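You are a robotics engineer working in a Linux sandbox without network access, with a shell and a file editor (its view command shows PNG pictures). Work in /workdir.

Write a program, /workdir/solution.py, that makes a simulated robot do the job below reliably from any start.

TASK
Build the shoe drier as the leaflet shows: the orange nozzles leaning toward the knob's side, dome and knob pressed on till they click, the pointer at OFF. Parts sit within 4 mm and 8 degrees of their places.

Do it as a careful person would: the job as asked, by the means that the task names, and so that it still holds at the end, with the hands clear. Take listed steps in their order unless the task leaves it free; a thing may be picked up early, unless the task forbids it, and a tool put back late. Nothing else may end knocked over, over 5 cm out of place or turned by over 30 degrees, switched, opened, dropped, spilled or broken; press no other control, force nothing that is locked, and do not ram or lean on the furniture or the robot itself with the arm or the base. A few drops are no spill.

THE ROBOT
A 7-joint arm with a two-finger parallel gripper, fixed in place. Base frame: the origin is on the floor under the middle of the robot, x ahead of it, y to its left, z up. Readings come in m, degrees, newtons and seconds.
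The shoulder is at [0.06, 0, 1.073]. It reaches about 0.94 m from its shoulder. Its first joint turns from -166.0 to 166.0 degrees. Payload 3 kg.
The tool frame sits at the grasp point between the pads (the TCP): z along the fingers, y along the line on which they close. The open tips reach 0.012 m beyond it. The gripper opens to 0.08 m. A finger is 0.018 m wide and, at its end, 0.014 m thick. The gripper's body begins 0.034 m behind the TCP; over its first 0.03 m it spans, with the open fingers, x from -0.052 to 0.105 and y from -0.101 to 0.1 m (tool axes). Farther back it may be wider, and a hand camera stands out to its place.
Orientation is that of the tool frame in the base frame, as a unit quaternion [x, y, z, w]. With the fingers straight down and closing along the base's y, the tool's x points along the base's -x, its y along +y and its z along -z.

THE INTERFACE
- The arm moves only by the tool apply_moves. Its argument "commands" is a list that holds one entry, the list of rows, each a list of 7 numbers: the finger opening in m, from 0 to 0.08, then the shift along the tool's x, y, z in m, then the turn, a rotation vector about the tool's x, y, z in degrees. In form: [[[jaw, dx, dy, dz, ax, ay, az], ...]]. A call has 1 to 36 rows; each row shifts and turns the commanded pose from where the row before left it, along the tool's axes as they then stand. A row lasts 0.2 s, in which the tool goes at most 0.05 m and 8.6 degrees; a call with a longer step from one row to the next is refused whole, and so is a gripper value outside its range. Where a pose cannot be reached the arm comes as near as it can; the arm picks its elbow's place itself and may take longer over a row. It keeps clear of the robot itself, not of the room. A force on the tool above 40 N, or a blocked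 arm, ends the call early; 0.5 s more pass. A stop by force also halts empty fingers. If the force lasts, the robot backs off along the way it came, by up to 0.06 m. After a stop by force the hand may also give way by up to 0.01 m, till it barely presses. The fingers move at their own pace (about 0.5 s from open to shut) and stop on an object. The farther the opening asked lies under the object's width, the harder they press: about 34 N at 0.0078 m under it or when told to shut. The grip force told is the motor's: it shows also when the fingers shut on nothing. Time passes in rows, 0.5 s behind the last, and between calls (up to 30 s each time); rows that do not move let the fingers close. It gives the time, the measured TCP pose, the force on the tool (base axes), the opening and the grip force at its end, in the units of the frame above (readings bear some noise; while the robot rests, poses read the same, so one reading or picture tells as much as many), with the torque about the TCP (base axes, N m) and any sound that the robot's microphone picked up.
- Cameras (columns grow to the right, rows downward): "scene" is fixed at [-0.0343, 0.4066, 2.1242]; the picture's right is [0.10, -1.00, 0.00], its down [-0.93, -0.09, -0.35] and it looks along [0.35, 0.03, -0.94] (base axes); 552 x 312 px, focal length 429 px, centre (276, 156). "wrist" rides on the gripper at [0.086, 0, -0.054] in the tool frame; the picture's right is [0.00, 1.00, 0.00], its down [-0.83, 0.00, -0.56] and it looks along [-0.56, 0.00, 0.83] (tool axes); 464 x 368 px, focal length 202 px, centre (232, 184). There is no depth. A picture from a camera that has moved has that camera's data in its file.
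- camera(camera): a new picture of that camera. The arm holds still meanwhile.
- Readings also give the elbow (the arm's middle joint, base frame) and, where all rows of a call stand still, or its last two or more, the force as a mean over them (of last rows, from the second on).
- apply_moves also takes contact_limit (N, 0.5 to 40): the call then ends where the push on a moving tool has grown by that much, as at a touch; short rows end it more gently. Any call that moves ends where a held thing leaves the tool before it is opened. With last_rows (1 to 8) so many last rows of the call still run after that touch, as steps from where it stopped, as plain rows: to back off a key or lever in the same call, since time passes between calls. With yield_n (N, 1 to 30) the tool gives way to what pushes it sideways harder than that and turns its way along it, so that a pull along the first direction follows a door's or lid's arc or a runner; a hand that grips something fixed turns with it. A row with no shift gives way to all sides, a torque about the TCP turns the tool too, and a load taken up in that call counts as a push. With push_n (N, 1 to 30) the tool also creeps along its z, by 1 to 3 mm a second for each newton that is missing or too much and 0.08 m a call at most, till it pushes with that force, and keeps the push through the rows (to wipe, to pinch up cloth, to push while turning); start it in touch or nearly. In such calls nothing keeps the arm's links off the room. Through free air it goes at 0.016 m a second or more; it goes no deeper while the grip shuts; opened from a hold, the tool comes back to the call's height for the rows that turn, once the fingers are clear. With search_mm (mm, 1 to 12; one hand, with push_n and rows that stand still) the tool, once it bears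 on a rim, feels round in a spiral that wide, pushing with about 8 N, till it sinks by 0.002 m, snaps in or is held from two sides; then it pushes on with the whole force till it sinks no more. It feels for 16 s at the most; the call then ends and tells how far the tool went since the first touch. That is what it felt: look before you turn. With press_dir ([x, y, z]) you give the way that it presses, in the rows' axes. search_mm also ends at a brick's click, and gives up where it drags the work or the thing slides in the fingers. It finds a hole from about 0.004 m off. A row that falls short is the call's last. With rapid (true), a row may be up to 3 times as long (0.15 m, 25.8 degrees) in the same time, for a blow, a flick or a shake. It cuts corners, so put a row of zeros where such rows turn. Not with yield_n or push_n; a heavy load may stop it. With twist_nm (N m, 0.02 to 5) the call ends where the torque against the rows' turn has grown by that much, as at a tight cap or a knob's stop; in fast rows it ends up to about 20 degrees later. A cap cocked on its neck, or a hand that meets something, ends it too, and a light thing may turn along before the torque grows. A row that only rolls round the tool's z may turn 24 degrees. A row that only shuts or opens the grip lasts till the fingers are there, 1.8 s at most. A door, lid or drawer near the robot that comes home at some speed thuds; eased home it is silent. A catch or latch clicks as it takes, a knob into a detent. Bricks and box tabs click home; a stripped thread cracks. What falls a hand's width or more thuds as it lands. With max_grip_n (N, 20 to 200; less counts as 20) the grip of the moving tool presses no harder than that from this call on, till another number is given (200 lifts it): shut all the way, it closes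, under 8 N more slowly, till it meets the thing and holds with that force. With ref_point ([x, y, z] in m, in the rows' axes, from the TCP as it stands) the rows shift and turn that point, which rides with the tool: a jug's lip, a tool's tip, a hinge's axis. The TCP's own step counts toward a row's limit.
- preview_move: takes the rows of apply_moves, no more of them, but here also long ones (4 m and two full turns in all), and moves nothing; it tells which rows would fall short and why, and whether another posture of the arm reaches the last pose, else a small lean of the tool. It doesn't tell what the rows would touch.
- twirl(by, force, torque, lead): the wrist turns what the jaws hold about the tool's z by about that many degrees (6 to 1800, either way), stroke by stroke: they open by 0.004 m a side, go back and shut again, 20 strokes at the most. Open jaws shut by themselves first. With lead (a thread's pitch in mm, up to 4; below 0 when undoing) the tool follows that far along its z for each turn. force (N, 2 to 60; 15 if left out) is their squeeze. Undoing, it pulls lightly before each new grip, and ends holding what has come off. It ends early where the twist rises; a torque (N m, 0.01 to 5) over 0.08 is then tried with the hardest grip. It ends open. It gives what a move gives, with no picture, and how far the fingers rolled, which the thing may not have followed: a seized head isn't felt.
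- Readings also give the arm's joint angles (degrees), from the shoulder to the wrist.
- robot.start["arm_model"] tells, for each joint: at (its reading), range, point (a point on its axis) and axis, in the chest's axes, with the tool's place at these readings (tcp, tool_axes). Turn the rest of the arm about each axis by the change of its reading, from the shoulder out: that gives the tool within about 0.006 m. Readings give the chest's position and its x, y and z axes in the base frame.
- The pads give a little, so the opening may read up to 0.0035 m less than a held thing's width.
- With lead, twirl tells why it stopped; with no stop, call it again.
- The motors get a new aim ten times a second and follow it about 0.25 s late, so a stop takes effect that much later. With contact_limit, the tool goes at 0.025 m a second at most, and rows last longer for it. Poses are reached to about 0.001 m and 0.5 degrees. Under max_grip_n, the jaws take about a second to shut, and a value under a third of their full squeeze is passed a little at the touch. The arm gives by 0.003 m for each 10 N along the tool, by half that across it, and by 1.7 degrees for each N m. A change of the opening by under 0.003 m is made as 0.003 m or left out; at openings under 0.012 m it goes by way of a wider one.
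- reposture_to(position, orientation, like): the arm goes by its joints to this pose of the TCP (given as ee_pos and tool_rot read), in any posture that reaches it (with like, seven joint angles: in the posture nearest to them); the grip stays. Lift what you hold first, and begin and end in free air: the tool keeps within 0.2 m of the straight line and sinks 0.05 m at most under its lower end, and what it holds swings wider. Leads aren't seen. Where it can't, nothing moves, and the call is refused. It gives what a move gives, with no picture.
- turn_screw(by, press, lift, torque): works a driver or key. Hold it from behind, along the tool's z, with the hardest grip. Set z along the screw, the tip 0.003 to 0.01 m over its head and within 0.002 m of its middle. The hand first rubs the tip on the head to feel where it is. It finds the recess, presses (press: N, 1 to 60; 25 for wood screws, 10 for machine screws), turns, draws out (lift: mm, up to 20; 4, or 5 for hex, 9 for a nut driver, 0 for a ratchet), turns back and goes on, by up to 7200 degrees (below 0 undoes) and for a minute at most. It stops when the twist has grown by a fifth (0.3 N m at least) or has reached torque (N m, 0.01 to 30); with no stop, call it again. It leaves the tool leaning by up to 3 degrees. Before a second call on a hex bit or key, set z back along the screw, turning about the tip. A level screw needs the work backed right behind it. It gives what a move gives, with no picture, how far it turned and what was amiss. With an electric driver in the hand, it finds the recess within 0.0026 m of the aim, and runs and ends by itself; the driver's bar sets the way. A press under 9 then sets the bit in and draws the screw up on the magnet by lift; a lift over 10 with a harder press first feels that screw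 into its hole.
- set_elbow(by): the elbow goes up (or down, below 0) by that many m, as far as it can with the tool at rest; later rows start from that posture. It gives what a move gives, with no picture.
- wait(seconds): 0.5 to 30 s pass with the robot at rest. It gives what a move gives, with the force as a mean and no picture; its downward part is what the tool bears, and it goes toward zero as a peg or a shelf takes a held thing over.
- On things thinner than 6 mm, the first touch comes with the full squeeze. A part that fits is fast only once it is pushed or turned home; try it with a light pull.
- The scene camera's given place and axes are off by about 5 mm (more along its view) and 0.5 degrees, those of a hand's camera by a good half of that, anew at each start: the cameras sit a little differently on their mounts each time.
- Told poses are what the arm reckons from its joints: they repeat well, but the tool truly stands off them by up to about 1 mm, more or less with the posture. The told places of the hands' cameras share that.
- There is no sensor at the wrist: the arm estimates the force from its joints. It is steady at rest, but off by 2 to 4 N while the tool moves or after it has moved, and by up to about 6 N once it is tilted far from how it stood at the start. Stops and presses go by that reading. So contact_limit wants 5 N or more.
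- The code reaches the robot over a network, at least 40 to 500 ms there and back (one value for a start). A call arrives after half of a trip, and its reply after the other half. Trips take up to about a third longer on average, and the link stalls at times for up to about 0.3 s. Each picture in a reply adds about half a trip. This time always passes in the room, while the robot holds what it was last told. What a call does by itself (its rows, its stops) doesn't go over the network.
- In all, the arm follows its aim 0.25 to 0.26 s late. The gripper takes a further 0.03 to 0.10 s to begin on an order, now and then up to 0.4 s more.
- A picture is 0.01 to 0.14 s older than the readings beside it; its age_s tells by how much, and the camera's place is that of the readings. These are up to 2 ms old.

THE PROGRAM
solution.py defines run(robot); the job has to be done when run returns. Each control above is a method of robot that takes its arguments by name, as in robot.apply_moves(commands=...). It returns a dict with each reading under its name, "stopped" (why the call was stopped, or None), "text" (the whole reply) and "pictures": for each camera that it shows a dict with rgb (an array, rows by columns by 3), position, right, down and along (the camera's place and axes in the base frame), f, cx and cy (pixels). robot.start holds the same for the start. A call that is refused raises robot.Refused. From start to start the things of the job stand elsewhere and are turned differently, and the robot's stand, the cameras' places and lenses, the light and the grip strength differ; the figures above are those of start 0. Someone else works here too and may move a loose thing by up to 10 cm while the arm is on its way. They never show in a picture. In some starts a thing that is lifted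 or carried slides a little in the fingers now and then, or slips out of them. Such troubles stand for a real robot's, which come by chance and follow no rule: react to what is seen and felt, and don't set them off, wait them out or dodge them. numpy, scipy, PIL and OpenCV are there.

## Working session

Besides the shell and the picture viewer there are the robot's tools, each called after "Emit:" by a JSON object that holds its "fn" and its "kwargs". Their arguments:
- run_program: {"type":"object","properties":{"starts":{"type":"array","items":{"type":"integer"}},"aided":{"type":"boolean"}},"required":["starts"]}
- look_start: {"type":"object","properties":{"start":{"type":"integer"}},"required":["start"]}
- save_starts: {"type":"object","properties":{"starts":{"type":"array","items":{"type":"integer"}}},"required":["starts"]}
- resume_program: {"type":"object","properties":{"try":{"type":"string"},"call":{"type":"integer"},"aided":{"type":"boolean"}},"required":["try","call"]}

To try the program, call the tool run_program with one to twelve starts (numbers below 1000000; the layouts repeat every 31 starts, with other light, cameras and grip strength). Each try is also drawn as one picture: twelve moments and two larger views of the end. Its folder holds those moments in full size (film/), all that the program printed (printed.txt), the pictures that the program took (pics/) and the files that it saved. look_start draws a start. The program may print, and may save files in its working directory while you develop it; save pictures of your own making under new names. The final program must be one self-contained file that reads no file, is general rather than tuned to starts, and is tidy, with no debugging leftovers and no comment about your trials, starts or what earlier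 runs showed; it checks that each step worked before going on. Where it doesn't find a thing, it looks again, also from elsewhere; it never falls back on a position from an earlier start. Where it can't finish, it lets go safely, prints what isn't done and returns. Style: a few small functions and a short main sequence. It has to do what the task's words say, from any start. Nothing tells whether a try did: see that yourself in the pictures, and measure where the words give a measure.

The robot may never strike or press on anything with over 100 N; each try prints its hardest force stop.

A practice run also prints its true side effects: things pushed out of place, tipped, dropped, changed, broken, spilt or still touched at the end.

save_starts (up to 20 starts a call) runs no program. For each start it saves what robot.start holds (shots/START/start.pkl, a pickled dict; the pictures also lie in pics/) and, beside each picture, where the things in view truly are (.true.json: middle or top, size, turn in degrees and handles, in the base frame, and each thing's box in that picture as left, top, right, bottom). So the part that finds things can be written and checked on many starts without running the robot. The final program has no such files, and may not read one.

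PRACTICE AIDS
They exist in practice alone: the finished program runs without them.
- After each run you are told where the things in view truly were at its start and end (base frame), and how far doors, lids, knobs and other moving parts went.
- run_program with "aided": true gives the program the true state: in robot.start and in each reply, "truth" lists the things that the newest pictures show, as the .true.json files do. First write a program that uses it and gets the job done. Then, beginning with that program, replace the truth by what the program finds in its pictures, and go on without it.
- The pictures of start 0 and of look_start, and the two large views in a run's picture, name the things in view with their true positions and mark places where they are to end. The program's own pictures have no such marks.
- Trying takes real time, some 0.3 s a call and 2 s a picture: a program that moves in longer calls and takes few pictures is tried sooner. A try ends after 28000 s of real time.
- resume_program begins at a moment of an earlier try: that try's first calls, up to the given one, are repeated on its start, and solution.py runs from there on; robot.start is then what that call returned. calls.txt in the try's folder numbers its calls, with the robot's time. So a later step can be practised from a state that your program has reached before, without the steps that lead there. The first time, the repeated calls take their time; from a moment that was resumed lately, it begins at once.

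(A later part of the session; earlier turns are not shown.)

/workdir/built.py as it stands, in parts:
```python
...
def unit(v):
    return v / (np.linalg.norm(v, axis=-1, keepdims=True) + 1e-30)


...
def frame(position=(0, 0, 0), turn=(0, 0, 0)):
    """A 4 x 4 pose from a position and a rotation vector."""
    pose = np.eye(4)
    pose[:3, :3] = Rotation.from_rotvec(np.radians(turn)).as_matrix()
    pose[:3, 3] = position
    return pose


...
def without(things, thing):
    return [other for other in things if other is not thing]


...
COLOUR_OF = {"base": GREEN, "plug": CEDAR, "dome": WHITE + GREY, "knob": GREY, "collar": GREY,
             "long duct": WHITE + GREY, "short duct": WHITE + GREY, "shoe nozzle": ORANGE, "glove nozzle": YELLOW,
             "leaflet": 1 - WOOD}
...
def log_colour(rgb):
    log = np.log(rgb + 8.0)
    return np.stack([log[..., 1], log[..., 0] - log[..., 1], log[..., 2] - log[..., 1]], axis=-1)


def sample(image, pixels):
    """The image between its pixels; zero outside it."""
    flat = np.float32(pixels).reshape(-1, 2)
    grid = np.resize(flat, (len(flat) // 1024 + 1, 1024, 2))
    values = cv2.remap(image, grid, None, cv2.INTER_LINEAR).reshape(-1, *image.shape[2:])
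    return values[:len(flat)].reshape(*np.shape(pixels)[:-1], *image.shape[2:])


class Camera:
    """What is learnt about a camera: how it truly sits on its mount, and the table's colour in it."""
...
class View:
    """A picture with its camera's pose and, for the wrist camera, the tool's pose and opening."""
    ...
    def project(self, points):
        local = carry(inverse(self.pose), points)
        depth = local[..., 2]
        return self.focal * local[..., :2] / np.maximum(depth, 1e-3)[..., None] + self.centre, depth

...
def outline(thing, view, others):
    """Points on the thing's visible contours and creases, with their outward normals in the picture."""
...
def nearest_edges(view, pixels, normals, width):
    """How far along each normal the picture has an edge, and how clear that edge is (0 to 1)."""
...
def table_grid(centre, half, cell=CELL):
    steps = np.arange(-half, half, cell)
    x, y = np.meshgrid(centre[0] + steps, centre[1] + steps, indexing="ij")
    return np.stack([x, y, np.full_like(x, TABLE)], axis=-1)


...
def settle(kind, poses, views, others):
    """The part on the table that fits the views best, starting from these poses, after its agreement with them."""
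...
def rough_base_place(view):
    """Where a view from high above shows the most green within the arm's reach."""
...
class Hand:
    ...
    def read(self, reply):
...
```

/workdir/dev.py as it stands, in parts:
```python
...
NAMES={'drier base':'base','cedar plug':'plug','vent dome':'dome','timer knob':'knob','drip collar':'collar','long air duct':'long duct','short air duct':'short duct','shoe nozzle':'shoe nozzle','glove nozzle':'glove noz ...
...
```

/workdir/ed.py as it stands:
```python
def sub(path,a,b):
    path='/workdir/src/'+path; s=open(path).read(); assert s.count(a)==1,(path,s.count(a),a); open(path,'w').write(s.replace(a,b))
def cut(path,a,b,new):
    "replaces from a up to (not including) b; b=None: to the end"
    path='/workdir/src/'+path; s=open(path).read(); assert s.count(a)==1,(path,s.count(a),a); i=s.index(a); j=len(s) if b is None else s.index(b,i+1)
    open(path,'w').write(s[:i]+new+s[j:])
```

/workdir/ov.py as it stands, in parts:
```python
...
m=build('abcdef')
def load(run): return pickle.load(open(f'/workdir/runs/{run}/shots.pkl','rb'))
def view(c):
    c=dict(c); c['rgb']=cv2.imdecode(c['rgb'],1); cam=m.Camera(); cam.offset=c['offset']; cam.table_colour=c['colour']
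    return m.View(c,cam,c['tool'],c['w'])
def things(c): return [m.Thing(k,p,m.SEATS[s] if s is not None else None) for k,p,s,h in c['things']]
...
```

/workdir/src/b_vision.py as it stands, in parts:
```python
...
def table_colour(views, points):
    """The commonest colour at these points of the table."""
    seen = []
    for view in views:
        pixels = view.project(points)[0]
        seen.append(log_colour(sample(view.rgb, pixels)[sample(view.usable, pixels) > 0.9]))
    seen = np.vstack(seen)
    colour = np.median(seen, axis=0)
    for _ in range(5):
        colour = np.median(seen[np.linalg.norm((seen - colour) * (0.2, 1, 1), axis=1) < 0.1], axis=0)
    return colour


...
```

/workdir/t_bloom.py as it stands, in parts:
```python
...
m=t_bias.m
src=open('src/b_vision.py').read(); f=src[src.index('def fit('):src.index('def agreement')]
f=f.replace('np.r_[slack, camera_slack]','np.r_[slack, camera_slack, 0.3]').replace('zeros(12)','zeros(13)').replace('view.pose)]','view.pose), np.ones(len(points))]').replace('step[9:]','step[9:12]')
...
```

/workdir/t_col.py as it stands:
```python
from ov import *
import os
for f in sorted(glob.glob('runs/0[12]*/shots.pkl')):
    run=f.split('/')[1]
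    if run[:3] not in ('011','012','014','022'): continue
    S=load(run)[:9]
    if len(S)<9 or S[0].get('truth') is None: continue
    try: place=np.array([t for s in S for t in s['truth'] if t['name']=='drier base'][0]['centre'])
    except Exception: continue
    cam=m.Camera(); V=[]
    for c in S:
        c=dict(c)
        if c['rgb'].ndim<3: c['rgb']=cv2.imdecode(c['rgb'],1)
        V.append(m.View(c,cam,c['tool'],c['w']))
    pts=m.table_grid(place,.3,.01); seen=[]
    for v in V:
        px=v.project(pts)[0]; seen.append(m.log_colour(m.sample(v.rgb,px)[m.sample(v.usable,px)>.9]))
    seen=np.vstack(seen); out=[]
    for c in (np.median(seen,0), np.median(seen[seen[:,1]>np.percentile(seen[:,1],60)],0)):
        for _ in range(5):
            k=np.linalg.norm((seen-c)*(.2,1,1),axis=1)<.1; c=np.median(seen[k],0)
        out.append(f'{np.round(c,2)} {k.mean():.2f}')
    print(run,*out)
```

```bash
cd /workdir && export OMP_NUM_THREADS=1 OPENBLAS_NUM_THREADS=1 && python - <<'EOF'
import re
s=open('t_col.py').read()
s=s.replace("        V.append(","        if 'tool' not in c: c['tool']=m.frame(c['p']); c['tool'][:3,:3]=c['R']\n        V.append(")
open('t_col.py','w').write(s)
EOF
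python t_col.py
```

```text
011_start1 [ 4.76  0.21 -0.28] 0.42 [ 4.77  0.21 -0.28] 0.42
011_start11 [ 4.5   0.24 -0.26] 0.35 [ 4.5   0.24 -0.26] 0.35
011_start3 [ 4.62  0.18 -0.17] 0.51 [ 4.62  0.18 -0.17] 0.51
011_start31 [ 4.6   0.24 -0.28] 0.47 [ 4.6   0.24 -0.28] 0.47
011_start33 [ 4.62  0.18 -0.17] 0.48 [ 4.62  0.18 -0.17] 0.48
011_start35 [ 4.49  0.22 -0.26] 0.50 [ 4.49  0.22 -0.26] 0.50
011_start38 [ 4.63  0.22 -0.24] 0.50 [ 4.63  0.22 -0.24] 0.50
011_start41 [ 4.55  0.28 -0.28] 0.52 [ 4.55  0.28 -0.28] 0.52
011_start5 [ 4.54  0.2  -0.19] 0.53 [ 4.54  0.2  -0.19] 0.53
011_start6 [ 4.56  0.26 -0.28] 0.47 [ 4.56  0.26 -0.28] 0.47
011_start8 [ 4.71  0.18 -0.2 ] 0.44 [ 4.71  0.18 -0.2 ] 0.44
011_start9 [ 4.64  0.23 -0.26] 0.46 [ 4.64  0.23 -0.26] 0.46
012_start12 [ 4.59  0.19 -0.24] 0.44 [ 4.59  0.19 -0.24] 0.44
012_start13 [ 4.26  0.26 -0.3 ] 0.50 [ 4.26  0.26 -0.3 ] 0.50
012_start14 [ 4.65  0.21 -0.22] 0.45 [ 4.65  0.21 -0.22] 0.45
012_start15 [ 4.38  0.24 -0.27] 0.51 [ 4.38  0.24 -0.27] 0.51
012_start16 [ 4.58  0.12 -0.14] 0.44 [ 4.58  0.12 -0.14] 0.44
012_start17 [ 4.74  0.2  -0.21] 0.46 [ 4.72  0.2  -0.21] 0.46
012_start18 [ 4.63  0.25 -0.29] 0.45 [ 4.63  0.25 -0.29] 0.45
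012_start19 [ 4.63  0.25 -0.28] 0.47 [ 4.63  0.25 -0.28] 0.47
012_start20 [ 4.5   0.21 -0.23] 0.46 [ 4.5   0.21 -0.23] 0.46
012_start21 [ 4.58  0.19 -0.23] 0.46 [ 4.58  0.19 -0.23] 0.46
014_start0 [ 4.71  0.19 -0.22] 0.48 [ 4.71  0.19 -0.22] 0.48
014_start11 [ 4.51  0.24 -0.26] 0.36 [ 4.51  0.24 -0.26] 0.36
014_start12 [ 4.58  0.19 -0.24] 0.45 [ 4.58  0.19 -0.24] 0.45
014_start17 [ 4.73  0.2  -0.21] 0.46 [ 4.55  0.21 -0.21] 0.41
014_start2 [ 4.6   0.21 -0.23] 0.48 [ 4.6   0.21 -0.23] 0.48
014_start23 [ 4.76  0.16 -0.2 ] 0.50 [ 4.76  0.16 -0.2 ] 0.50
014_start27 [ 4.68  0.19 -0.23] 0.48 [ 4.68  0.19 -0.23] 0.48
014_start29 [ 4.61  0.19 -0.15] 0.49 [ 4.61  0.19 -0.15] 0.49
022_start2 [ 4.62  0.21 -0.23] 0.48 [ 4.62  0.21 -0.23] 0.48
022_start22 [ 4.43  0.22 -0.22] 0.39 [ 4.43  0.22 -0.22] 0.39
022_start24 [ 4.66  0.2  -0.21] 0.44 [ 4.66  0.2  -0.21] 0.44
022_start25 [ 4.54  0.21 -0.21] 0.52 [ 4.54  0.21 -0.21] 0.52
022_start28 [ 4.76  0.18 -0.2 ] 0.51 [ 4.76  0.18 -0.2 ] 0.51
022_start29 [ 4.6   0.19 -0.15] 0.49 [ 4.6   0.19 -0.15] 0.49
022_start30 [ 4.64  0.22 -0.22] 0.48 [ 4.64  0.22 -0.22] 0.48
022_start4 [ 4.44  0.25 -0.28] 0.49 [ 4.44  0.25 -0.28] 0.49
```

```bash
cd /workdir && export OMP_NUM_THREADS=1 OPENBLAS_NUM_THREADS=1 && ls runs/022_start22/pics | head -5; head -20 runs/022_start22/log.txt | cut -c1-220; cat > t_rough.py <<'EOF'
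from ov import *
import os
for d in sorted(glob.glob('shots/*'),key=lambda s:int(s.split('/')[1])):
    st=pickle.load(open(d+'/start.pkl','rb'))
    tr=json.load(open(glob.glob(d+'/pics/*scene.true.json')[0]))
    tr=tr if isinstance(tr,list) else tr.get('things',tr)
    b=[t for t in tr if t['name']=='drier base']
    p=m.rough_base_place(m.View(st['pictures']['scene'],m.Camera()))
    print(d, np.round(p,3), b[0]['centre'] if b else None, np.round(np.linalg.norm(p[:2]-b[0]['centre'][:2]),3) if b else '')
EOF
python t_rough.py
```

```text
000_scene.json
000_scene.png
000_wrist.json
000_wrist.png
001_scene.json
> survey 
   #1 scene
   #2 app t2.3 [401.1, 272.6, 1160.8] F[0.8, -1.9, -1.0] w0.0801      
   #3 rep t4.8 [582.7, 84.7, 1160.0] F[0.3, -1.6, -1.5] w0.0801    [13.5, 0.6, -4.4, 102.8, 0.0, 86.5, 0.2]  
   #4 app t6.7 [583.7, 82.8, 1159.7] F[-0.3, -1.2, -1.0] w0.0801      
   #5 shot 0
   #6 rep t8.8 [440.5, 369.5, 1160.2] F[1.2, -3.2, -0.4] w0.0801    [30.4, 0.9, 13.8, 102.5, -0.1, 86.7, 0.2]  
   #7 app t9.9 [440.8, 368.7, 1160.2] F[1.5, -3.2, -0.3] w0.0801      
   #8 shot 1
   #9 rep t11.9 [312.4, 466.0, 1160.1] F[2.0, -1.8, -1.5] w0.0801    [38.9, 0.9, 22.9, 102.5, -0.4, 86.8, 0.3]  
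   #10 rep t13.9 [159.8, 520.7, 1160.4] F[0.6, -1.3, -0.6] w0.0801    [47.4, 0.9, 32.1, 102.5, -0.6, 86.7, 0.5]  
   #11 app t14.9 [160.0, 520.5, 1160.4] F[0.7, -1.3, -0.3] w0.0801      
   #12 shot 2
   #13 rep t20.2 [242.6, 738.1, 1160.6] F[0.2, -1.3, -0.5] w0.0801    [73.0, 30.4, 4.4, 66.8, -2.3, 68.0, -179.0]  
   #14 app t21.5 [242.4, 736.9, 1140.2] F[0.1, -2.2, 0.2] w0.0801      
   #15 shot 3
   #16 rep t23.5 [517.0, 606.7, 1139.9] F[-0.7, -2.3, -0.7] w0.0801    [53.0, 29.7, 0.0, 71.0, 0.2, 64.3, -180.1]  
   #17 app t24.6 [515.0, 608.5, 1140.5] F[-0.6, -1.1, -0.7] w0.0801      
   #18 shot 4
   #19 rep t27.2 [710.4, 393.8, 1140.8] F[1.3, -0.8, -1.1] w0.0801    [30.8, 30.0, 0.5, 70.2, -0.2, 64.9, -179.7]  
shots/0 [0.53 0.48 0.74] [0.561, 0.499, 0.779] 0.036
shots/1 [0.53 0.54 0.74] [0.547, 0.499, 0.779] 0.044
shots/2 [0.47 0.53 0.74] [0.493, 0.55, 0.779] 0.03
shots/3 [0.42 0.54 0.74] [0.452, 0.515, 0.779] 0.041
shots/4 [0.43 0.47 0.74] [0.456, 0.499, 0.779] 0.039
shots/5 [0.25 0.6  0.74] [0.204, 0.603, 0.779] 0.046
shots/6 [0.63 0.48 0.74] [0.594, 0.447, 0.779] 0.049
shots/7 [0.46 0.4  0.74] [0.474, 0.423, 0.779] 0.027
shots/8 [0.51 0.43 0.74] [0.477, 0.448, 0.779] 0.038
shots/9 [0.4  0.47 0.74] [0.428, 0.435, 0.779] 0.045
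shots/10 [0.49 0.51 0.74] [0.502, 0.481, 0.779] 0.031
shots/11 [0.5  0.39 0.74] [0.534, 0.385, 0.779] 0.034
shots/12 [0.52 0.49 0.74] [0.496, 0.525, 0.779] 0.042
shots/13 [0.58 0.54 0.74] [0.553, 0.526, 0.779] 0.03
shots/14 [0.42 0.56 0.74] [0.447, 0.503, 0.779] 0.063
shots/15 [0.19 0.58 0.74] [0.234, 0.574, 0.779] 0.044
shots/16 [0.29 0.51 0.74] [0.32, 0.506, 0.779] 0.03
shots/17 [0.36 0.57 0.74] [0.387, 0.516, 0.779] 0.06
shots/18 [0.43 0.46 0.74] [0.388, 0.493, 0.779] 0.053
shots/19 [0.49 0.51 0.74] [0.518, 0.493, 0.779] 0.033
shots/20 [0.55 0.47 0.74] [0.503, 0.441, 0.779] 0.055
shots/21 [0.49 0.5  0.74] [0.456, 0.431, 0.779] 0.077
shots/22 [0.61 0.48 0.74] [0.535, 0.398, 0.779] 0.111
shots/23 [0.6  0.51 0.74] [0.631, 0.491, 0.779] 0.036
shots/24 [0.56 0.36 0.74] [0.551, 0.399, 0.779] 0.04
shots/25 [0.44 0.48 0.74] [0.469, 0.466, 0.779] 0.032
shots/26 [0.47 0.38 0.74] [0.45, 0.408, 0.779] 0.034
shots/27 [0.59 0.36 0.74] [0.561, 0.381, 0.779] 0.036
shots/28 [ 0.63 -0.13  0.74] [0.667, -0.131, 0.779] 0.037
shots/29 [0.42 0.49 0.74] [0.457, 0.477, 0.779] 0.039
shots/30 [0.29 0.43 0.74] [0.371, 0.349, 0.779] 0.115
shots/31 [0.52 0.47 0.74] [0.561, 0.499, 0.779] 0.05
shots/32 [0.54 0.54 0.74] [0.547, 0.499, 0.779] 0.042
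shots/33 [0.47 0.52 0.74] [0.493, 0.55, 0.779] 0.038
shots/34 [0.5  0.46 0.74] [0.452, 0.515, 0.779] 0.073
shots/35 [0.44 0.47 0.74] [0.456, 0.499, 0.779] 0.033
shots/36 [0.23 0.6  0.74] [0.204, 0.603, 0.779] 0.026
shots/37 [0.63 0.46 0.74] [0.594, 0.447, 0.779] 0.038
shots/38 [0.44 0.44 0.74] [0.474, 0.423, 0.779] 0.038
shots/39 [0.46 0.43 0.74] [0.477, 0.448, 0.779] 0.025
shots/40 [0.39 0.46 0.74] [0.428, 0.435, 0.779] 0.045
shots/62 [0.54 0.47 0.74] [0.561, 0.499, 0.779] 0.036
shots/63 [0.54 0.53 0.74] [0.547, 0.499, 0.779] 0.032
shots/64 [0.47 0.52 0.74] [0.493, 0.55, 0.779] 0.038
shots/65 [0.44 0.54 0.74] [0.452, 0.515, 0.779] 0.028
shots/1000 [0.45 0.47 0.74] [0.477, 0.448, 0.779] 0.035
shots/1001 [0.46 0.41 0.74] [0.428, 0.436, 0.779] 0.041
shots/20000 [0.24 0.61 0.74] [0.204, 0.603, 0.779] 0.037
shots/500000 [0.54 0.54 0.74] [0.547, 0.499, 0.779] 0.042
```

```bash
cd /workdir && export OMP_NUM_THREADS=1 OPENBLAS_NUM_THREADS=1 && python - <<'EOF'
from ed import *
sub('src/b_vision.py','''    """The commonest colour at these points of the table."""''','''    """The commonest of the redder colours at these points of the table."""''')
sub('src/b_vision.py','''    colour = np.median(seen, axis=0)
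''','''    colour = np.median(seen[seen[:, 1] >= np.percentile(seen[:, 1], 65)], axis=0)
''')
s=open('t_col.py').read()
s=s.replace("pts=m.table_grid(place,.3,.01)","pts=m.table_grid(place+.2*m.unit(place*(1,1,0)),.3,.01)").replace("percentile(seen[:,1],60)","percentile(seen[:,1],65)")
open('t_col.py','w').write(s)
EOF
python t_col.py
```

```text
011_start1 [ 4.76  0.21 -0.28] 0.42 [ 4.77  0.21 -0.28] 0.42
011_start11 [ 4.5   0.24 -0.26] 0.35 [ 4.5   0.24 -0.26] 0.35
011_start3 [ 4.62  0.18 -0.17] 0.51 [ 4.62  0.18 -0.17] 0.51
011_start31 [ 4.6   0.24 -0.28] 0.47 [ 4.6   0.24 -0.28] 0.47
011_start33 [ 4.62  0.18 -0.17] 0.48 [ 4.62  0.18 -0.17] 0.48
011_start35 [ 4.49  0.22 -0.26] 0.50 [ 4.49  0.22 -0.26] 0.50
011_start38 [ 4.63  0.22 -0.24] 0.50 [ 4.63  0.22 -0.24] 0.50
011_start41 [ 4.55  0.28 -0.28] 0.52 [ 4.55  0.28 -0.28] 0.52
011_start5 [ 4.54  0.2  -0.19] 0.53 [ 4.54  0.2  -0.19] 0.53
011_start6 [ 4.56  0.26 -0.28] 0.47 [ 4.56  0.26 -0.28] 0.47
011_start8 [ 4.71  0.18 -0.2 ] 0.44 [ 4.71  0.18 -0.2 ] 0.44
011_start9 [ 4.64  0.23 -0.26] 0.46 [ 4.64  0.23 -0.26] 0.46
012_start12 [ 4.59  0.19 -0.24] 0.44 [ 4.59  0.19 -0.24] 0.44
012_start13 [ 4.26  0.26 -0.3 ] 0.50 [ 4.26  0.26 -0.3 ] 0.50
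012_start14 [ 4.65  0.21 -0.22] 0.45 [ 4.65  0.21 -0.22] 0.45
012_start15 [ 4.38  0.24 -0.27] 0.51 [ 4.38  0.24 -0.27] 0.51
012_start16 [ 4.58  0.12 -0.14] 0.44 [ 4.58  0.12 -0.14] 0.44
012_start17 [ 4.74  0.2  -0.21] 0.46 [ 4.72  0.2  -0.21] 0.46
012_start18 [ 4.63  0.25 -0.29] 0.45 [ 4.63  0.25 -0.29] 0.45
012_start19 [ 4.63  0.25 -0.28] 0.47 [ 4.63  0.25 -0.28] 0.47
012_start20 [ 4.5   0.21 -0.23] 0.46 [ 4.5   0.21 -0.23] 0.46
012_start21 [ 4.58  0.19 -0.23] 0.46 [ 4.58  0.19 -0.23] 0.46
014_start0 [ 4.71  0.19 -0.22] 0.48 [ 4.71  0.19 -0.22] 0.48
014_start11 [ 4.51  0.24 -0.26] 0.36 [ 4.51  0.24 -0.26] 0.36
014_start12 [ 4.58  0.19 -0.24] 0.45 [ 4.58  0.19 -0.24] 0.45
014_start17 [ 4.73  0.2  -0.21] 0.46 [ 4.55  0.21 -0.21] 0.41
014_start2 [ 4.6   0.21 -0.23] 0.48 [ 4.6   0.21 -0.23] 0.48
014_start23 [ 4.76  0.16 -0.2 ] 0.50 [ 4.76  0.16 -0.2 ] 0.50
014_start27 [ 4.68  0.19 -0.23] 0.48 [ 4.68  0.19 -0.23] 0.48
014_start29 [ 4.61  0.19 -0.15] 0.49 [ 4.61  0.19 -0.15] 0.49
022_start2 [ 4.62  0.21 -0.23] 0.48 [ 4.62  0.21 -0.23] 0.48
022_start22 [ 4.43  0.22 -0.22] 0.39 [ 4.43  0.22 -0.22] 0.39
022_start24 [ 4.66  0.2  -0.21] 0.44 [ 4.66  0.2  -0.21] 0.44
022_start25 [ 4.54  0.21 -0.21] 0.52 [ 4.54  0.21 -0.21] 0.52
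022_start28 [ 4.76  0.18 -0.2 ] 0.51 [ 4.76  0.18 -0.2 ] 0.51
022_start29 [ 4.6   0.19 -0.15] 0.49 [ 4.6   0.19 -0.15] 0.49
022_start30 [ 4.64  0.22 -0.22] 0.48 [ 4.64  0.22 -0.22] 0.48
022_start4 [ 4.44  0.25 -0.28] 0.49 [ 4.44  0.25 -0.28] 0.49Traceback (most recent call last):
  File "<stdin>", line 2, in <module>
  File "/workdir/ed.py", line 2, in sub
    path='/workdir/src/'+path; s=open(path).read(); assert s.count(a)==1,(path,s.count(a),a); open(path,'w').write(s.replace(a,b))
                                 ~~~~^^^^^^
FileNotFoundError: [Errno 2] No such file or directory: '/workdir/src/src/b_vision.py'
```

```bash
cd /workdir && export OMP_NUM_THREADS=1 OPENBLAS_NUM_THREADS=1 && cat ed.py && python - <<'EOF'
from ed import *
sub('b_vision.py','''    """The commonest colour at these points of the table."""''','''    """The commonest of the redder colours at these points of the table."""''')
sub('b_vision.py','''    colour = np.median(seen, axis=0)
''','''    colour = np.median(seen[seen[:, 1] >= np.percentile(seen[:, 1], 65)], axis=0)
''')
s=open('t_col.py').read()
s=s.replace("pts=m.table_grid(place,.3,.01)","pts=m.table_grid(place+.2*m.unit(place*(1,1,0)),.3,.01)").replace("percentile(seen[:,1],60)","percentile(seen[:,1],65)")
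open('t_col.py','w').write(s)
EOF
python t_col.py | awk '{print $1, $2,$3,$4,$5,$6,"|",$7,$8,$9,$10,$11,$12}' | cut -c1-80
```

```text
def sub(path,a,b):
    path='/workdir/src/'+path; s=open(path).read(); assert s.count(a)==1,(path,s.count(a),a); open(path,'w').write(s.replace(a,b))
def cut(path,a,b,new):
    "replaces from a up to (not including) b; b=None: to the end"
    path='/workdir/src/'+path; s=open(path).read(); assert s.count(a)==1,(path,s.count(a),a); i=s.index(a); j=len(s) if b is None else s.index(b,i+1)
    open(path,'w').write(s[:i]+new+s[j:])
011_start1 [ 5.46 0. -0.09] 0.16 | [ 4.82 0.23 -0.32] 0.30 
011_start11 [ 5.17 0.08 -0.12] 0.35 | [ 4.38 0.25 -0.28] 0.24 
011_start3 [ 4.54 0.19 -0.18] 0.45 | [ 4.54 0.19 -0.18] 0.45 
011_start31 [ 5.28 0.07 -0.13] 0.27 | [ 4.54 0.25 -0.29] 0.35 
011_start33 [ 5.29 0.02 -0.02] 0.25 | [ 4.54 0.19 -0.18] 0.37 
011_start35 [ 5.19 0.05 -0.11] 0.24 | [ 4.4 0.23 -0.28] 0.43 
011_start38 [ 4.57 0.23 -0.25] 0.46 | [ 4.57 0.23 -0.25] 0.46 
011_start41 [ 5.24 0.11 -0.12] 0.24 | [ 4.46 0.29 -0.29] 0.42 
011_start5 [ 5.22 0.04 -0.05] 0.22 | [ 4.48 0.21 -0.2 ] 0.42
011_start6 [ 5.38 0.07 -0.11] 0.21 | [ 4.51 0.26 -0.29] 0.42 
011_start8 [ 5.38 0.02 -0.07] 0.31 | [ 4.62 0.19 -0.22] 0.36 
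011_start9 [ 4.63 0.24 -0.27] 0.41 | [ 4.63 0.24 -0.27] 0.41 
012_start12 [ 4.52 0.2 -0.26] 0.43 | [ 4.52 0.2 -0.26] 0.43 
012_start13 [ 5. 0.09 -0.14] 0.17 | [ 4.19 0.27 -0.32] 0.39 
012_start14 [ 5.45 0.03 -0.07] 0.22 | [ 4.59 0.21 -0.24] 0.43 
012_start15 [ 5.09 0.08 -0.11] 0.21 | [ 4.31 0.25 -0.28] 0.41 
012_start16 [ 5.03 -0.04 -0.02] 0.16 | [ 4.41 0.14 -0.18] 0.41 
012_start17 [ 5.3 0.01 -0.04] 0.29 | [ 4.41 0.21 -0.21] 0.35 
012_start18 [ 4.58 0.25 -0.3 ] | 0.46 [ 4.58 0.25 -0.3 ]
012_start19 [ 5.34 0.07 -0.13] 0.25 | [ 4.55 0.26 -0.3 ] 0.39
012_start20 [ 5.27 0.04 -0.08] 0.26 | [ 4.43 0.21 -0.24] 0.37 
012_start21 [ 5.31 0.02 -0.09] 0.26 | [ 4.47 0.2 -0.25] 0.40 
014_start0 [ 5.39 0.02 -0.07] 0.26 | [ 4.65 0.2 -0.23] 0.36 
014_start11 [ 5.19 0.08 -0.12] 0.34 | [ 4.39 0.25 -0.28] 0.25 
014_start12 [ 4.53 0.2 -0.26] 0.43 | [ 4.53 0.2 -0.26] 0.43 
014_start17 [ 5.29 0.01 -0.04] 0.26 | [ 4.4 0.21 -0.21] 0.37 
014_start2 [ 5.32 0.04 -0.07] 0.23 | [ 4.52 0.22 -0.24] 0.38 
014_start23 [ 5.38 -0. -0.05] 0.29 | [ 4.66 0.17 -0.21] 0.30 
014_start27 [ 4.63 0.2 -0.24] 0.47 | [ 4.63 0.2 -0.24] 0.47 
014_start29 [ 5.21 0.03 -0.01] 0.25 | [ 4.52 0.2 -0.16] 0.42 
022_start2 [ 5.34 0.04 -0.07] 0.23 | [ 4.55 0.22 -0.24] 0.38 
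022_start22 [ 5.32 0.04 -0.07] 0.32 | [ 4.36 0.22 -0.24] 0.29 
022_start24 [ 5.38 0.03 -0.05] 0.26 | [ 4.61 0.21 -0.22] 0.39 
022_start25 [ 5.17 0.05 -0.06] 0.17 | [ 4.46 0.22 -0.23] 0.45 
022_start28 [ 5.39 0.02 -0.07] 0.28 | [ 4.71 0.18 -0.22] 0.39 
022_start29 [ 5.23 0.03 -0.01] 0.25 | [ 4.52 0.2 -0.16] 0.42 
022_start30 [ 4.62 0.23 -0.22] 0.52 | [ 4.62 0.23 -0.22] 0.52 
022_start4 [ 5.22 0.07 -0.12] 0.23 | [ 4.35 0.26 -0.29] 0.44 
```

```bash
cd /workdir && export OMP_NUM_THREADS=1 OPENBLAS_NUM_THREADS=1 && cat > t_insp.py <<'EOF'
from ov import *
import multiprocessing as mp
def parts(thing,v,others):
    P,N=m.outline(thing,v,others); px=v.project(P)[0]
    o,w=m.nearest_edges(v,px,N,1); e=np.sqrt(w)*np.exp(-.5*(o/.7)**2); c=m.sample(v.shares,px-2.5*N)@m.COLOUR_OF[thing.kind]
    e2=np.sqrt(w)*np.exp(-.5*(o/1.2)**2)
    return e.sum()/(len(e)+15), c.sum()/(len(e)+1), len(e)
def one(run):
    S=load(run); out=[]; rng=np.random.default_rng(0)
    for i,c in enumerate(S[:-1]):
        if not c['name'].startswith('inspect') or c.get('colour') is None: continue
        kind=c['name'][8:]; v=view(c); T=things(c)
        p=min((t for t in T if t.kind==kind and not t.seat),key=lambda t:np.linalg.norm(t.middle-v.tool[:3,3]),default=None)
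        if p is None: continue
        tr=[t for t in c['truth'] or [] if NAMES.get(t['name'])==kind]
        O=m.without(T,p)
        sc,q=m.settle(kind,[p.pose],[v],O)
        d=min([np.linalg.norm(q.middle-t['centre']) for t in tr]+[9])
        e,col,n=parts(q,v,O)
        a=rng.uniform(0,6.28); sh=m.frame(rng.uniform(.03,.08)*np.array([np.cos(a),np.sin(a),0]))
        sc2,q2=m.settle(kind,[sh@p.pose],[v],O); e2,c2,n2=parts(q2,v,O); d2=np.linalg.norm(q2.middle-q.middle)
        out.append((run,i,kind,float(v.project(q.middle)[1]),p.fallen,d,sc,e,col,n,d2,sc2,e2,c2))
    return out
if __name__=='__main__':
    runs=[f.split('/')[1] for f in sorted(glob.glob('runs/0[12]*/shots.pkl')) if f.split('/')[1][:3] in('017','019','022')]
    with mp.Pool(2) as p: R=sum(p.map(one,runs),[])
    pickle.dump(R,open('v/insp.pkl','wb'))
    for k in m.HANDLING:
        for near in (0,1):
            r=[x for x in R if x[2]==k and (x[3]<.125)==near and x[5]<.005]
            w=[x for x in R if x[2]==k and (x[3]<.125)==near and x[10]>.006]
            if r: print(f'{k:13s} near{near} n{len(r):3d} score',np.round(np.percentile([x[6] for x in r],[0,10,50]),2),'edge',np.round(np.percentile([x[7] for x in r],[0,10,50]),2),'col',np.round(np.percentile([x[8] for x in r],[0,10,50]),2),
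                '| wrong score',np.round(np.percentile([x[11] for x in w],[50,90,100]),2),'edge',np.round(np.percentile([x[12] for x in w],[50,90,100]),2))
    for x in R:
        if x[6]<.45 or x[5]>.005: print(x[0],x[1],x[2],'depth %.3f'%x[3],'fallen' if x[4] else '','d%.3f s%.2f e%.2f c%.2f n%d'%x[5:10])
EOF
time python t_insp.py
```

```text
plug          near0 n 15 score [0.42 0.49 0.57] edge [0.42 0.49 0.57] col [0.8  0.95 0.98] | wrong score [0.01 0.09 0.17] edge [0.12 0.16 0.21]
plug          near1 n 15 score [0.39 0.4  0.54] edge [0.39 0.4  0.54] col [0.74 0.88 0.94] | wrong score [0.14 0.2  0.23] edge [0.14 0.2  0.23]
dome          near0 n 11 score [0.75 0.77 0.78] edge [0.75 0.77 0.78] col [0.98 0.99 0.99] | wrong score [0.01 0.06 0.27] edge [0.11 0.22 0.27]
dome          near1 n 11 score [0.63 0.72 0.77] edge [0.63 0.72 0.77] col [0.98 0.98 0.99] | wrong score [0.03 0.16 0.23] edge [0.13 0.23 0.25]
knob          near0 n 13 score [0.67 0.67 0.7 ] edge [0.67 0.67 0.7 ] col [0.51 0.53 0.59] | wrong score [0.01 0.11 0.21] edge [0.13 0.17 0.21]
knob          near1 n 11 score [0.55 0.56 0.61] edge [0.55 0.56 0.61] col [0.5  0.59 0.64] | wrong score [0.1  0.17 0.18] edge [0.17 0.23 0.24]
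collar        near0 n 28 score [0.72 0.74 0.77] edge [0.72 0.74 0.77] col [0.9  0.92 0.96] | wrong score [0.15 0.18 0.24] edge [0.16 0.19 0.24]
collar        near1 n 27 score [0.57 0.58 0.65] edge [0.57 0.58 0.65] col [0.87 0.9  0.95] | wrong score [0.14 0.21 0.23] edge [0.16 0.21 0.25]
long duct     near0 n 67 score [0.6  0.66 0.75] edge [0.6  0.66 0.75] col [0.94 0.96 0.98] | wrong score [0.1  0.27 0.39] edge [0.17 0.28 0.39]
short duct    near0 n 24 score [0.72 0.73 0.81] edge [0.72 0.73 0.81] col [0.93 0.95 0.98] | wrong score [0.02 0.09 0.17] edge [0.13 0.25 0.31]
short duct    near1 n 18 score [0.58 0.64 0.72] edge [0.58 0.64 0.72] col [0.93 0.94 0.97] | wrong score [0.12 0.32 0.43] edge [0.18 0.32 0.43]
shoe nozzle   near0 n 38 score [0.33 0.59 0.67] edge [0.33 0.59 0.67] col [0.29 0.65 0.79] | wrong score [0.02 0.15 0.22] edge [0.13 0.19 0.26]
shoe nozzle   near1 n 37 score [0.15 0.2  0.63] edge [0.23 0.51 0.64] col [0.06 0.09 0.54] | wrong score [0.02 0.14 0.19] edge [0.14 0.23 0.52]
glove nozzle  near0 n 16 score [0.63 0.64 0.67] edge [0.63 0.64 0.67] col [0.95 0.96 0.98] | wrong score [0.02 0.16 0.17] edge [0.13 0.17 0.17]
glove nozzle  near1 n 16 score [0.59 0.61 0.73] edge [0.59 0.61 0.73] col [0.66 0.73 0.79] | wrong score [0.1  0.3  0.33] edge [0.17 0.32 0.34]
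017_start11 9 plug depth 0.143  d0.076 s0.01 e0.14 c0.00 n96
017_start17 62 shoe nozzle depth 0.138 fallen d0.012 s0.16 e0.24 c0.20 n197
017_start17 72 shoe nozzle depth 0.143 fallen d0.006 s0.27 e0.27 c0.52 n156
017_start17 73 shoe nozzle depth 0.108 fallen d0.006 s0.28 e0.28 c0.59 n219
017_start17 83 shoe nozzle depth 0.138 fallen d0.009 s0.19 e0.19 c0.39 n196
017_start17 93 shoe nozzle depth 0.145 fallen d0.007 s0.35 e0.35 c0.57 n154
017_start17 94 shoe nozzle depth 0.109 fallen d0.007 s0.36 e0.36 c0.74 n203
017_start17 96 shoe nozzle depth 0.153 fallen d0.015 s0.34 e0.34 c0.50 n124
017_start17 97 shoe nozzle depth 0.153 fallen d0.012 s0.41 e0.41 c0.57 n137
017_start17 98 shoe nozzle depth 0.107 fallen d0.013 s0.35 e0.35 c0.40 n194
017_start17 100 shoe nozzle depth 0.125  d0.006 s0.17 e0.25 c0.20 n179
017_start17 110 shoe nozzle depth 0.145 fallen d0.005 s0.30 e0.30 c0.53 n155
017_start17 111 shoe nozzle depth 0.106 fallen d0.005 s0.23 e0.23 c0.44 n210
017_start17 113 shoe nozzle depth 0.143 fallen d0.003 s0.33 e0.33 c0.42 n157
017_start17 114 shoe nozzle depth 0.152 fallen d0.006 s0.41 e0.41 c0.77 n138
017_start17 115 shoe nozzle depth 0.108 fallen d0.006 s0.30 e0.30 c0.50 n198
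017_start17 117 shoe nozzle depth 0.135  d0.008 s0.17 e0.23 c0.21 n166
017_start17 127 shoe nozzle depth 0.144 fallen d0.007 s0.33 e0.33 c0.54 n154
017_start17 128 shoe nozzle depth 0.107 fallen d0.007 s0.29 e0.29 c0.31 n171
017_start17 138 shoe nozzle depth 0.143 fallen d0.007 s0.33 e0.33 c0.52 n154
017_start2 10 plug depth 0.101  d0.001 s0.42 e0.42 c0.98 n143
017_start23 10 plug depth 0.102  d0.001 s0.39 e0.39 c0.74 n140
017_start29 84 shoe nozzle depth 0.102  d0.099 s0.06 e0.19 c0.07 n235
017_start29 97 shoe nozzle depth 0.106  d0.004 s0.28 e0.28 c0.55 n226
017_start29 98 long duct depth 0.178  d0.450 s0.21 e0.21 c0.30 n235
017_start29 117 long duct depth 0.180  d0.448 s0.26 e0.26 c0.37 n232
022_start2 10 plug depth 0.101  d0.001 s0.40 e0.40 c0.96 n144
022_start28 9 plug depth 0.147  d0.001 s0.42 e0.42 c0.98 n94
022_start28 10 plug depth 0.108  d0.001 s0.39 e0.39 c0.97 n133
022_start28 24 collar depth 0.144  d0.077 s0.06 e0.12 c0.14 n783
022_start28 83 shoe nozzle depth 0.118 fallen d0.001 s0.24 e0.68 c0.08 n210
022_start28 94 shoe nozzle depth 0.117 fallen d0.001 s0.34 e0.62 c0.15 n208
022_start28 96 shoe nozzle depth 0.150 fallen d0.024 s0.32 e0.32 c0.49 n141
022_start28 97 shoe nozzle depth 0.120 fallen d0.022 s0.23 e0.23 c0.29 n187
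022_start28 108 shoe nozzle depth 0.107 fallen d0.003 s0.15 e0.57 c0.06 n193
022_start28 119 shoe nozzle depth 0.106 fallen d0.003 s0.19 e0.58 c0.07 n192
022_start28 130 shoe nozzle depth 0.109 fallen d0.002 s0.19 e0.52 c0.09 n188
022_start28 141 shoe nozzle depth 0.107 fallen d0.002 s0.25 e0.52 c0.12 n191
022_start28 152 shoe nozzle depth 0.107 fallen d0.002 s0.20 e0.50 c0.10 n192
022_start28 163 shoe nozzle depth 0.108 fallen d0.002 s0.19 e0.49 c0.09 n190
022_start28 174 shoe nozzle depth 0.106 fallen d0.003 s0.20 e0.57 c0.09 n192
022_start30 10 plug depth 0.098  d0.001 s0.44 e0.44 c0.93 n150
022_start4 23 plug depth 0.108  d0.011 s0.19 e0.19 c0.58 n130
real	0m25.122s
user	0m44.599s
sys	0m3.127s
```

```bash
cd /workdir && export OMP_NUM_THREADS=1 OPENBLAS_NUM_THREADS=1 && cat > t_x.py <<'EOF'
from ov import *
R=pickle.load(open('v/insp.pkl','rb'))
sel=[x for x in R if x[2]=='shoe nozzle' and x[5]<.005 and x[7]>.45]
sel.sort(key=lambda x:x[8])
cache={}
for x in sel[:14]+sel[30:33]:
    S=cache.setdefault(x[0],None) or load(x[0]); cache[x[0]]=S; c=S[x[1]]; v=view(c); T=things(c)
    p=min((t for t in T if t.kind==x[2] and not t.seat),key=lambda t:np.linalg.norm(t.middle-v.tool[:3,3])); O=m.without(T,p)
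    _,q=m.settle(p.kind,[p.pose],[v],O); P,N=m.outline(q,v,O); px=v.project(P)[0]-2.5*N
    print(x[0],x[1],np.round(m.sample(v.shares,px).mean(0),2),np.round(np.median(m.log_colour(m.sample(v.rgb,px)),0)-v.camera.table_colour,2),np.median(m.sample(v.rgb,px),0).round())
print(list(m.COLOURS))
EOF
python t_x.py
```

```text
022_start28 108 [0.05 0.   0.   0.   0.87 0.06 0.  ] [-0.45  0.32 -0.21] [115.  67.  40.]
022_start28 119 [0.13 0.   0.01 0.   0.77 0.07 0.  ] [-0.31  0.31 -0.22] [137.  81.  49.]
022_start28 83 [0.09 0.   0.25 0.03 0.4  0.08 0.  ] [-0.78  0.3  -0.24] [88. 48. 26.]
022_start28 174 [0.13 0.   0.   0.   0.77 0.09 0.  ] [-0.34  0.3  -0.21] [132.  77.  48.]
022_start28 130 [0.07 0.   0.   0.   0.81 0.09 0.  ] [-0.57  0.34 -0.25] [108.  60.  33.]
022_start28 163 [0.1  0.   0.01 0.   0.77 0.09 0.  ] [-0.44  0.34 -0.24] [122.  69.  38.]
022_start28 152 [0.12 0.   0.   0.   0.75 0.1  0.  ] [-0.46  0.31 -0.23] [120.  68.  39.]
022_start28 141 [0.08 0.   0.   0.   0.77 0.12 0.  ] [-0.43  0.32 -0.23] [124.  69.  41.]
022_start28 94 [0.12 0.   0.2  0.02 0.36 0.15 0.  ] [-0.69  0.31 -0.25] [94. 51. 27.]
022_start28 82 [0.05 0.   0.   0.   0.61 0.3  0.  ] [-0.34  0.35 -0.26] [148.  79.  42.]
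022_start28 93 [0.06 0.   0.   0.   0.5  0.38 0.  ] [-0.36  0.38 -0.32] [138.  74.  38.]
017_start29 95 [0.13 0.   0.   0.   0.41 0.43 0.  ] [-0.58  0.34 -0.3 ] [81. 50. 33.]
022_start29 54 [0.21 0.   0.   0.   0.27 0.45 0.  ] [-0.4   0.39 -0.37] [106.  59.  31.]
017_start29 63 [0.22 0.   0.   0.   0.25 0.47 0.  ] [-0.38  0.38 -0.36] [111.  62.  33.]
022_start28 129 [0.   0.   0.   0.   0.29 0.67 0.  ] [-0.6   0.42 -0.4 ] [112.  58.  27.]
017_start23 68 [0.   0.   0.   0.   0.32 0.67 0.  ] [-0.23  0.41 -0.47] [169.  93.  43.]
022_start2 59 [0.05 0.   0.02 0.   0.26 0.67 0.  ] [-0.35  0.43 -0.48] [126.  64.  32.]
['wood', 'green', 'white', 'grey', 'cedar', 'orange', 'yellow']
```

```bash
cd /workdir && python - <<'EOF'
import glob,re
for f in sorted(glob.glob('runs/*/log.txt')):
    if f.split('/')[1][:3] in ('020','021'): continue
    L=open(f).read().split('\n')
    for i,l in enumerate(L):
        if 'slipped' in l and 'slipped' not in L[i-1]:
            print('==',f.split('/')[1],l.strip())
            calls=[x for x in L[max(0,i-14):i] if x.strip().startswith(('#','> ')) and 'shot' not in x]
            for x in calls[-5:]: print('     ',x.strip()[:170])
EOF
grep -c "" runs/*/log.txt | tr '\n' ' '
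```

```text
== 013_start17 !! set_down the knob slipped out of the fingers
      > back_off
      #94 app t149.0 [380.4, 444.0, 912.9] F[0.6, 1.4, -12.1] w0.0291
      > set_down knob
      #95 rep t152.3 [311.0, 262.3, 814.4] F[9.8, 11.0, 17.0] w0.0289    [43.4, 6.5, 2.7, 157.5, -5.8, 23.6, -16.2]
      #96 app t153.6 [304.4, 252.3, 808.1] F[0.9, 0.1, 0.5] w0.0  pop stopped in row 2: the force on the tool passed its limit at 436 N (the readings are from after the stop); 
== 014_start12 !! grasp the collar slipped out of the fingers
      #97 app t162.9 [207.8, 773.7, 761.7] F[-0.7, 1.0, 0.2] w0.0496 {'contact_limit': 8}
      > inspect collar
      #99 app t164.3 [206.7, 773.6, 763.1] F[-1.3, 0.8, -0.3] w0.0496
      #100 app t165.6 [206.8, 773.7, 763.4] F[-1.5, 0.8, -1.5] w0.0394
      #101 app t166.9 [207.1, 774.0, 809.2] F[-1.1, 0.2, -1.7] w0.0   stopped in row 3: the held thing left the tool; the commanded pose is now the measured one
== 014_start17 !! grasp the plug slipped out of the fingers
      #32 app t60.0 [229.4, 451.2, 767.6] F[0.6, 0.4, -0.2] w0.051 {'contact_limit': 8}
      > inspect plug
      #34 app t61.2 [227.9, 452.0, 767.8] F[1.1, 1.2, -0.8] w0.051
      #35 app t62.4 [227.9, 451.9, 767.7] F[1.1, 1.1, -0.8] w0.0347
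      #36 app t63.5 [228.5, 451.7, 812.6] F[1.1, 0.8, -0.4] w0.0   stopped in row 3: the held thing left the tool; the commanded pose is now the measured one
== 017_start17 !! line_up the shoe nozzle slipped out of the fingers
      #223 app t390.9 [681.9, 232.6, 781.7] F[1.3, 0.9, 0.6] w0.0344
      #224 app t392.7 [682.1, 232.5, 826.8] F[0.2, 0.6, -1.0] w0.0344
      > mount shoe nozzle
      > line_up shoe nozzle
      #225 app t394.9 [682.4, 232.2, 1029.9] F[0.4, 0.7, -1.0] w0.0  thud stopped in row 8: the held thing left the tool; the commanded pose is now the measured one
== 017_start23 !! take the collar slipped out of the fingers
      #148 app t253.1 [230.8, 526.6, 763.2] F[-1.4, 1.0, 0.0] w0.0496 {'contact_limit': 8}
      > inspect collar
      #150 app t254.2 [231.7, 525.6, 763.3] F[-1.1, 1.3, 0.2] w0.0496
      #151 app t255.4 [231.8, 526.1, 763.3] F[-2.2, 0.7, 3.1] w0.0396
      #152 app t256.9 [232.3, 525.7, 807.8] F[-1.2, 0.5, -0.8] w0.0032   stopped in row 6: the held thing left the tool; the commanded pose is now the measured one
== 022_start28 !! mount the shoe nozzle slipped out of the fingers
      #244 app t506.1 [523.1, -374.0, 781.4] F[-0.8, -0.5, -0.2] w0.0346
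      #245 app t508.1 [523.0, -374.0, 826.3] F[-0.8, -0.4, -1.4] w0.0346
      > mount shoe nozzle
      #246 app t510.6 [523.6, -374.2, 1030.3] F[-0.5, 0.1, 0.5] w0.0346
      #247 rep t512.9 [581.1, -254.5, 1031.2] F[1.1, 4.0, -0.2] w0.0  thud the held thing left the tool; the commanded pose is now the measured one [-25.7, 7.6, -0.5, 115.0, 0.
== 022_start30 !! take the long duct slipped out of the fingers
      #152 app t270.4 [144.6, 582.9, 883.3] F[-0.3, -2.3, 0.7] w0.0415 {'contact_limit': 8}
      > inspect long duct
      #154 app t271.8 [145.9, 582.4, 883.5] F[0.6, -2.4, 0.9] w0.0415
      #155 app t273.1 [145.8, 582.4, 883.0] F[0.3, -2.0, 0.9] w0.0261
      #156 app t274.6 [145.5, 582.0, 927.7] F[-0.2, -1.4, 0.8] w0.0   stopped in row 6: the held thing left the tool; the commanded pose is now the measured one
== 022_start4 !! mount the plug slipped out of the fingers
      #39 app t87.2 [478.0, 211.6, 767.5] F[0.4, -1.4, -0.3] w0.0347
      #40 app t89.3 [477.5, 211.9, 812.4] F[0.2, -0.9, 2.7] w0.0347
      > mount plug
      #41 app t91.0 [477.6, 212.0, 877.9] F[-1.3, -2.2, -0.3] w0.0347
      #42 rep t92.5 [486.4, 242.4, 878.8] F[0.8, -0.8, -0.2] w0.0  thud the held thing left the tool; the commanded pose is now the measured one [26.5, 10.7, 2.9, 136.1, -0.3, 
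== 022_start4 !! mount the plug slipped out of the fingers
      #131 app t295.9 [457.7, 241.9, 813.5] F[0.3, -1.0, 0.7] w0.0347
      > mount plug
      #132 app t297.6 [458.3, 241.0, 877.3] F[-0.5, -1.0, -0.6] w0.0347
      #133 rep t300.1 [486.0, 402.7, 882.1] F[1.1, -2.7, 0.2] w0.0347    [41.9, 22.0, 1.6, 118.6, -1.8, 40.6, -40.7]
      #134 rep t302.4 [461.9, 532.1, 878.5] F[-1.1, -2.1, -0.3] w0.0   the held thing left the tool; the commanded pose is now the measured one [51.6, 33.4, 2.1, 100.5, -6.3, 4
runs/013_start17/log.txt:236 runs/013_start9/log.txt:617 runs/014_start0/log.txt:664 runs/014_start11/log.txt:534 runs/014_start12/log.txt:390 runs/014_start17/log.txt:203 runs/014_start2/log.txt:270 runs/014_start23/log.txt:332 runs/014_start27/log.txt:614 runs/014_start29/log.txt:848 runs/017_start11/log.txt:753 runs/017_start12/log.txt:802 runs/017_start17/log.txt:912 runs/017_start2/log.txt:336 runs/017_start23/log.txt:767 runs/017_start29/log.txt:877 runs/020_start10/log.txt:343 runs/020_start16/log.txt:316 runs/020_start20/log.txt:341 runs/020_start7/log.txt:337 runs/021_start16/log.txt:961 runs/022_start2/log.txt:744 runs/022_start22/log.txt:449 runs/022_start24/log.txt:749 runs/022_start25/log.txt:676 runs/022_start28/log.txt:1133 runs/022_start29/log.txt:720 runs/022_start30/log.txt:724 runs/022_start4/log.txt:517 
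```

```bash
cd /workdir && cat x_drop.py; export OMP_NUM_THREADS=1 OPENBLAS_NUM_THREADS=1; python - <<'EOF'
from ov import *
for run in ('020_start7','020_start10','020_start16','020_start20','021_start16','022_start4','022_start28','022_start30','017_start17','017_start23','014_start17'):
    S=load(run); idx=[i for i,c in enumerate(S) if c['name'].startswith('survey')]
    firsts=[i for i in idx if i-1 not in idx]
    print(run,len(S),firsts)
EOF
```

```text
def _run(robot):
    job = Job(robot); hand = job.hand; job.survey()
    rng = np.random.default_rng(int(abs(job.base.pose[0, 3]) * 1e6))
    for part in sorted(loose(job.things), key=lambda t: -t.shape.vertices[:, 2].max() * (t.kind != 'long duct')):
        move = best_move(part, part.pose, Room(job.things, part))
        if move.strain > 6: continue
        try:
            if not job.approach(move): continue
            job.take(move)
            h = rng.choice([0.0, 0.03, 0.15]); a = rng.uniform(0, 6.28)
            hand.move(raised(hand.pose, h + 0.01) @ frame(turn=(8 * np.cos(a), 16 * np.sin(a), 0)))
            hand.release(0.07); say('DROP', part.kind, h)
        except Trouble as e:
            hand.release(0.07)
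        job.things = without(job.things, part); hand.move(raised(hand.pose, 0.1))
    job.close_ups = []; job.surveys = 0
    TAG.append('survey'); job.look_around(job.base.middle); job.go_home()
020_start7 42 [0, 33]
020_start10 43 [0, 34]
020_start16 40 [0, 31]
020_start20 43 [0, 34]
021_start16 161 [0, 18, 36, 75, 85, 104, 132, 152]
022_start4 116 [0, 11, 24, 35]
022_start28 186 [0, 25, 61, 84, 98, 109, 120, 131, 142, 153, 164, 175]
022_start30 97 [0, 36, 88]
017_start17 140 [0, 53, 63, 74, 84, 101, 118, 129]
017_start23 103 [0, 35, 94]
014_start17 44 [0, 11, 22, 33]
```

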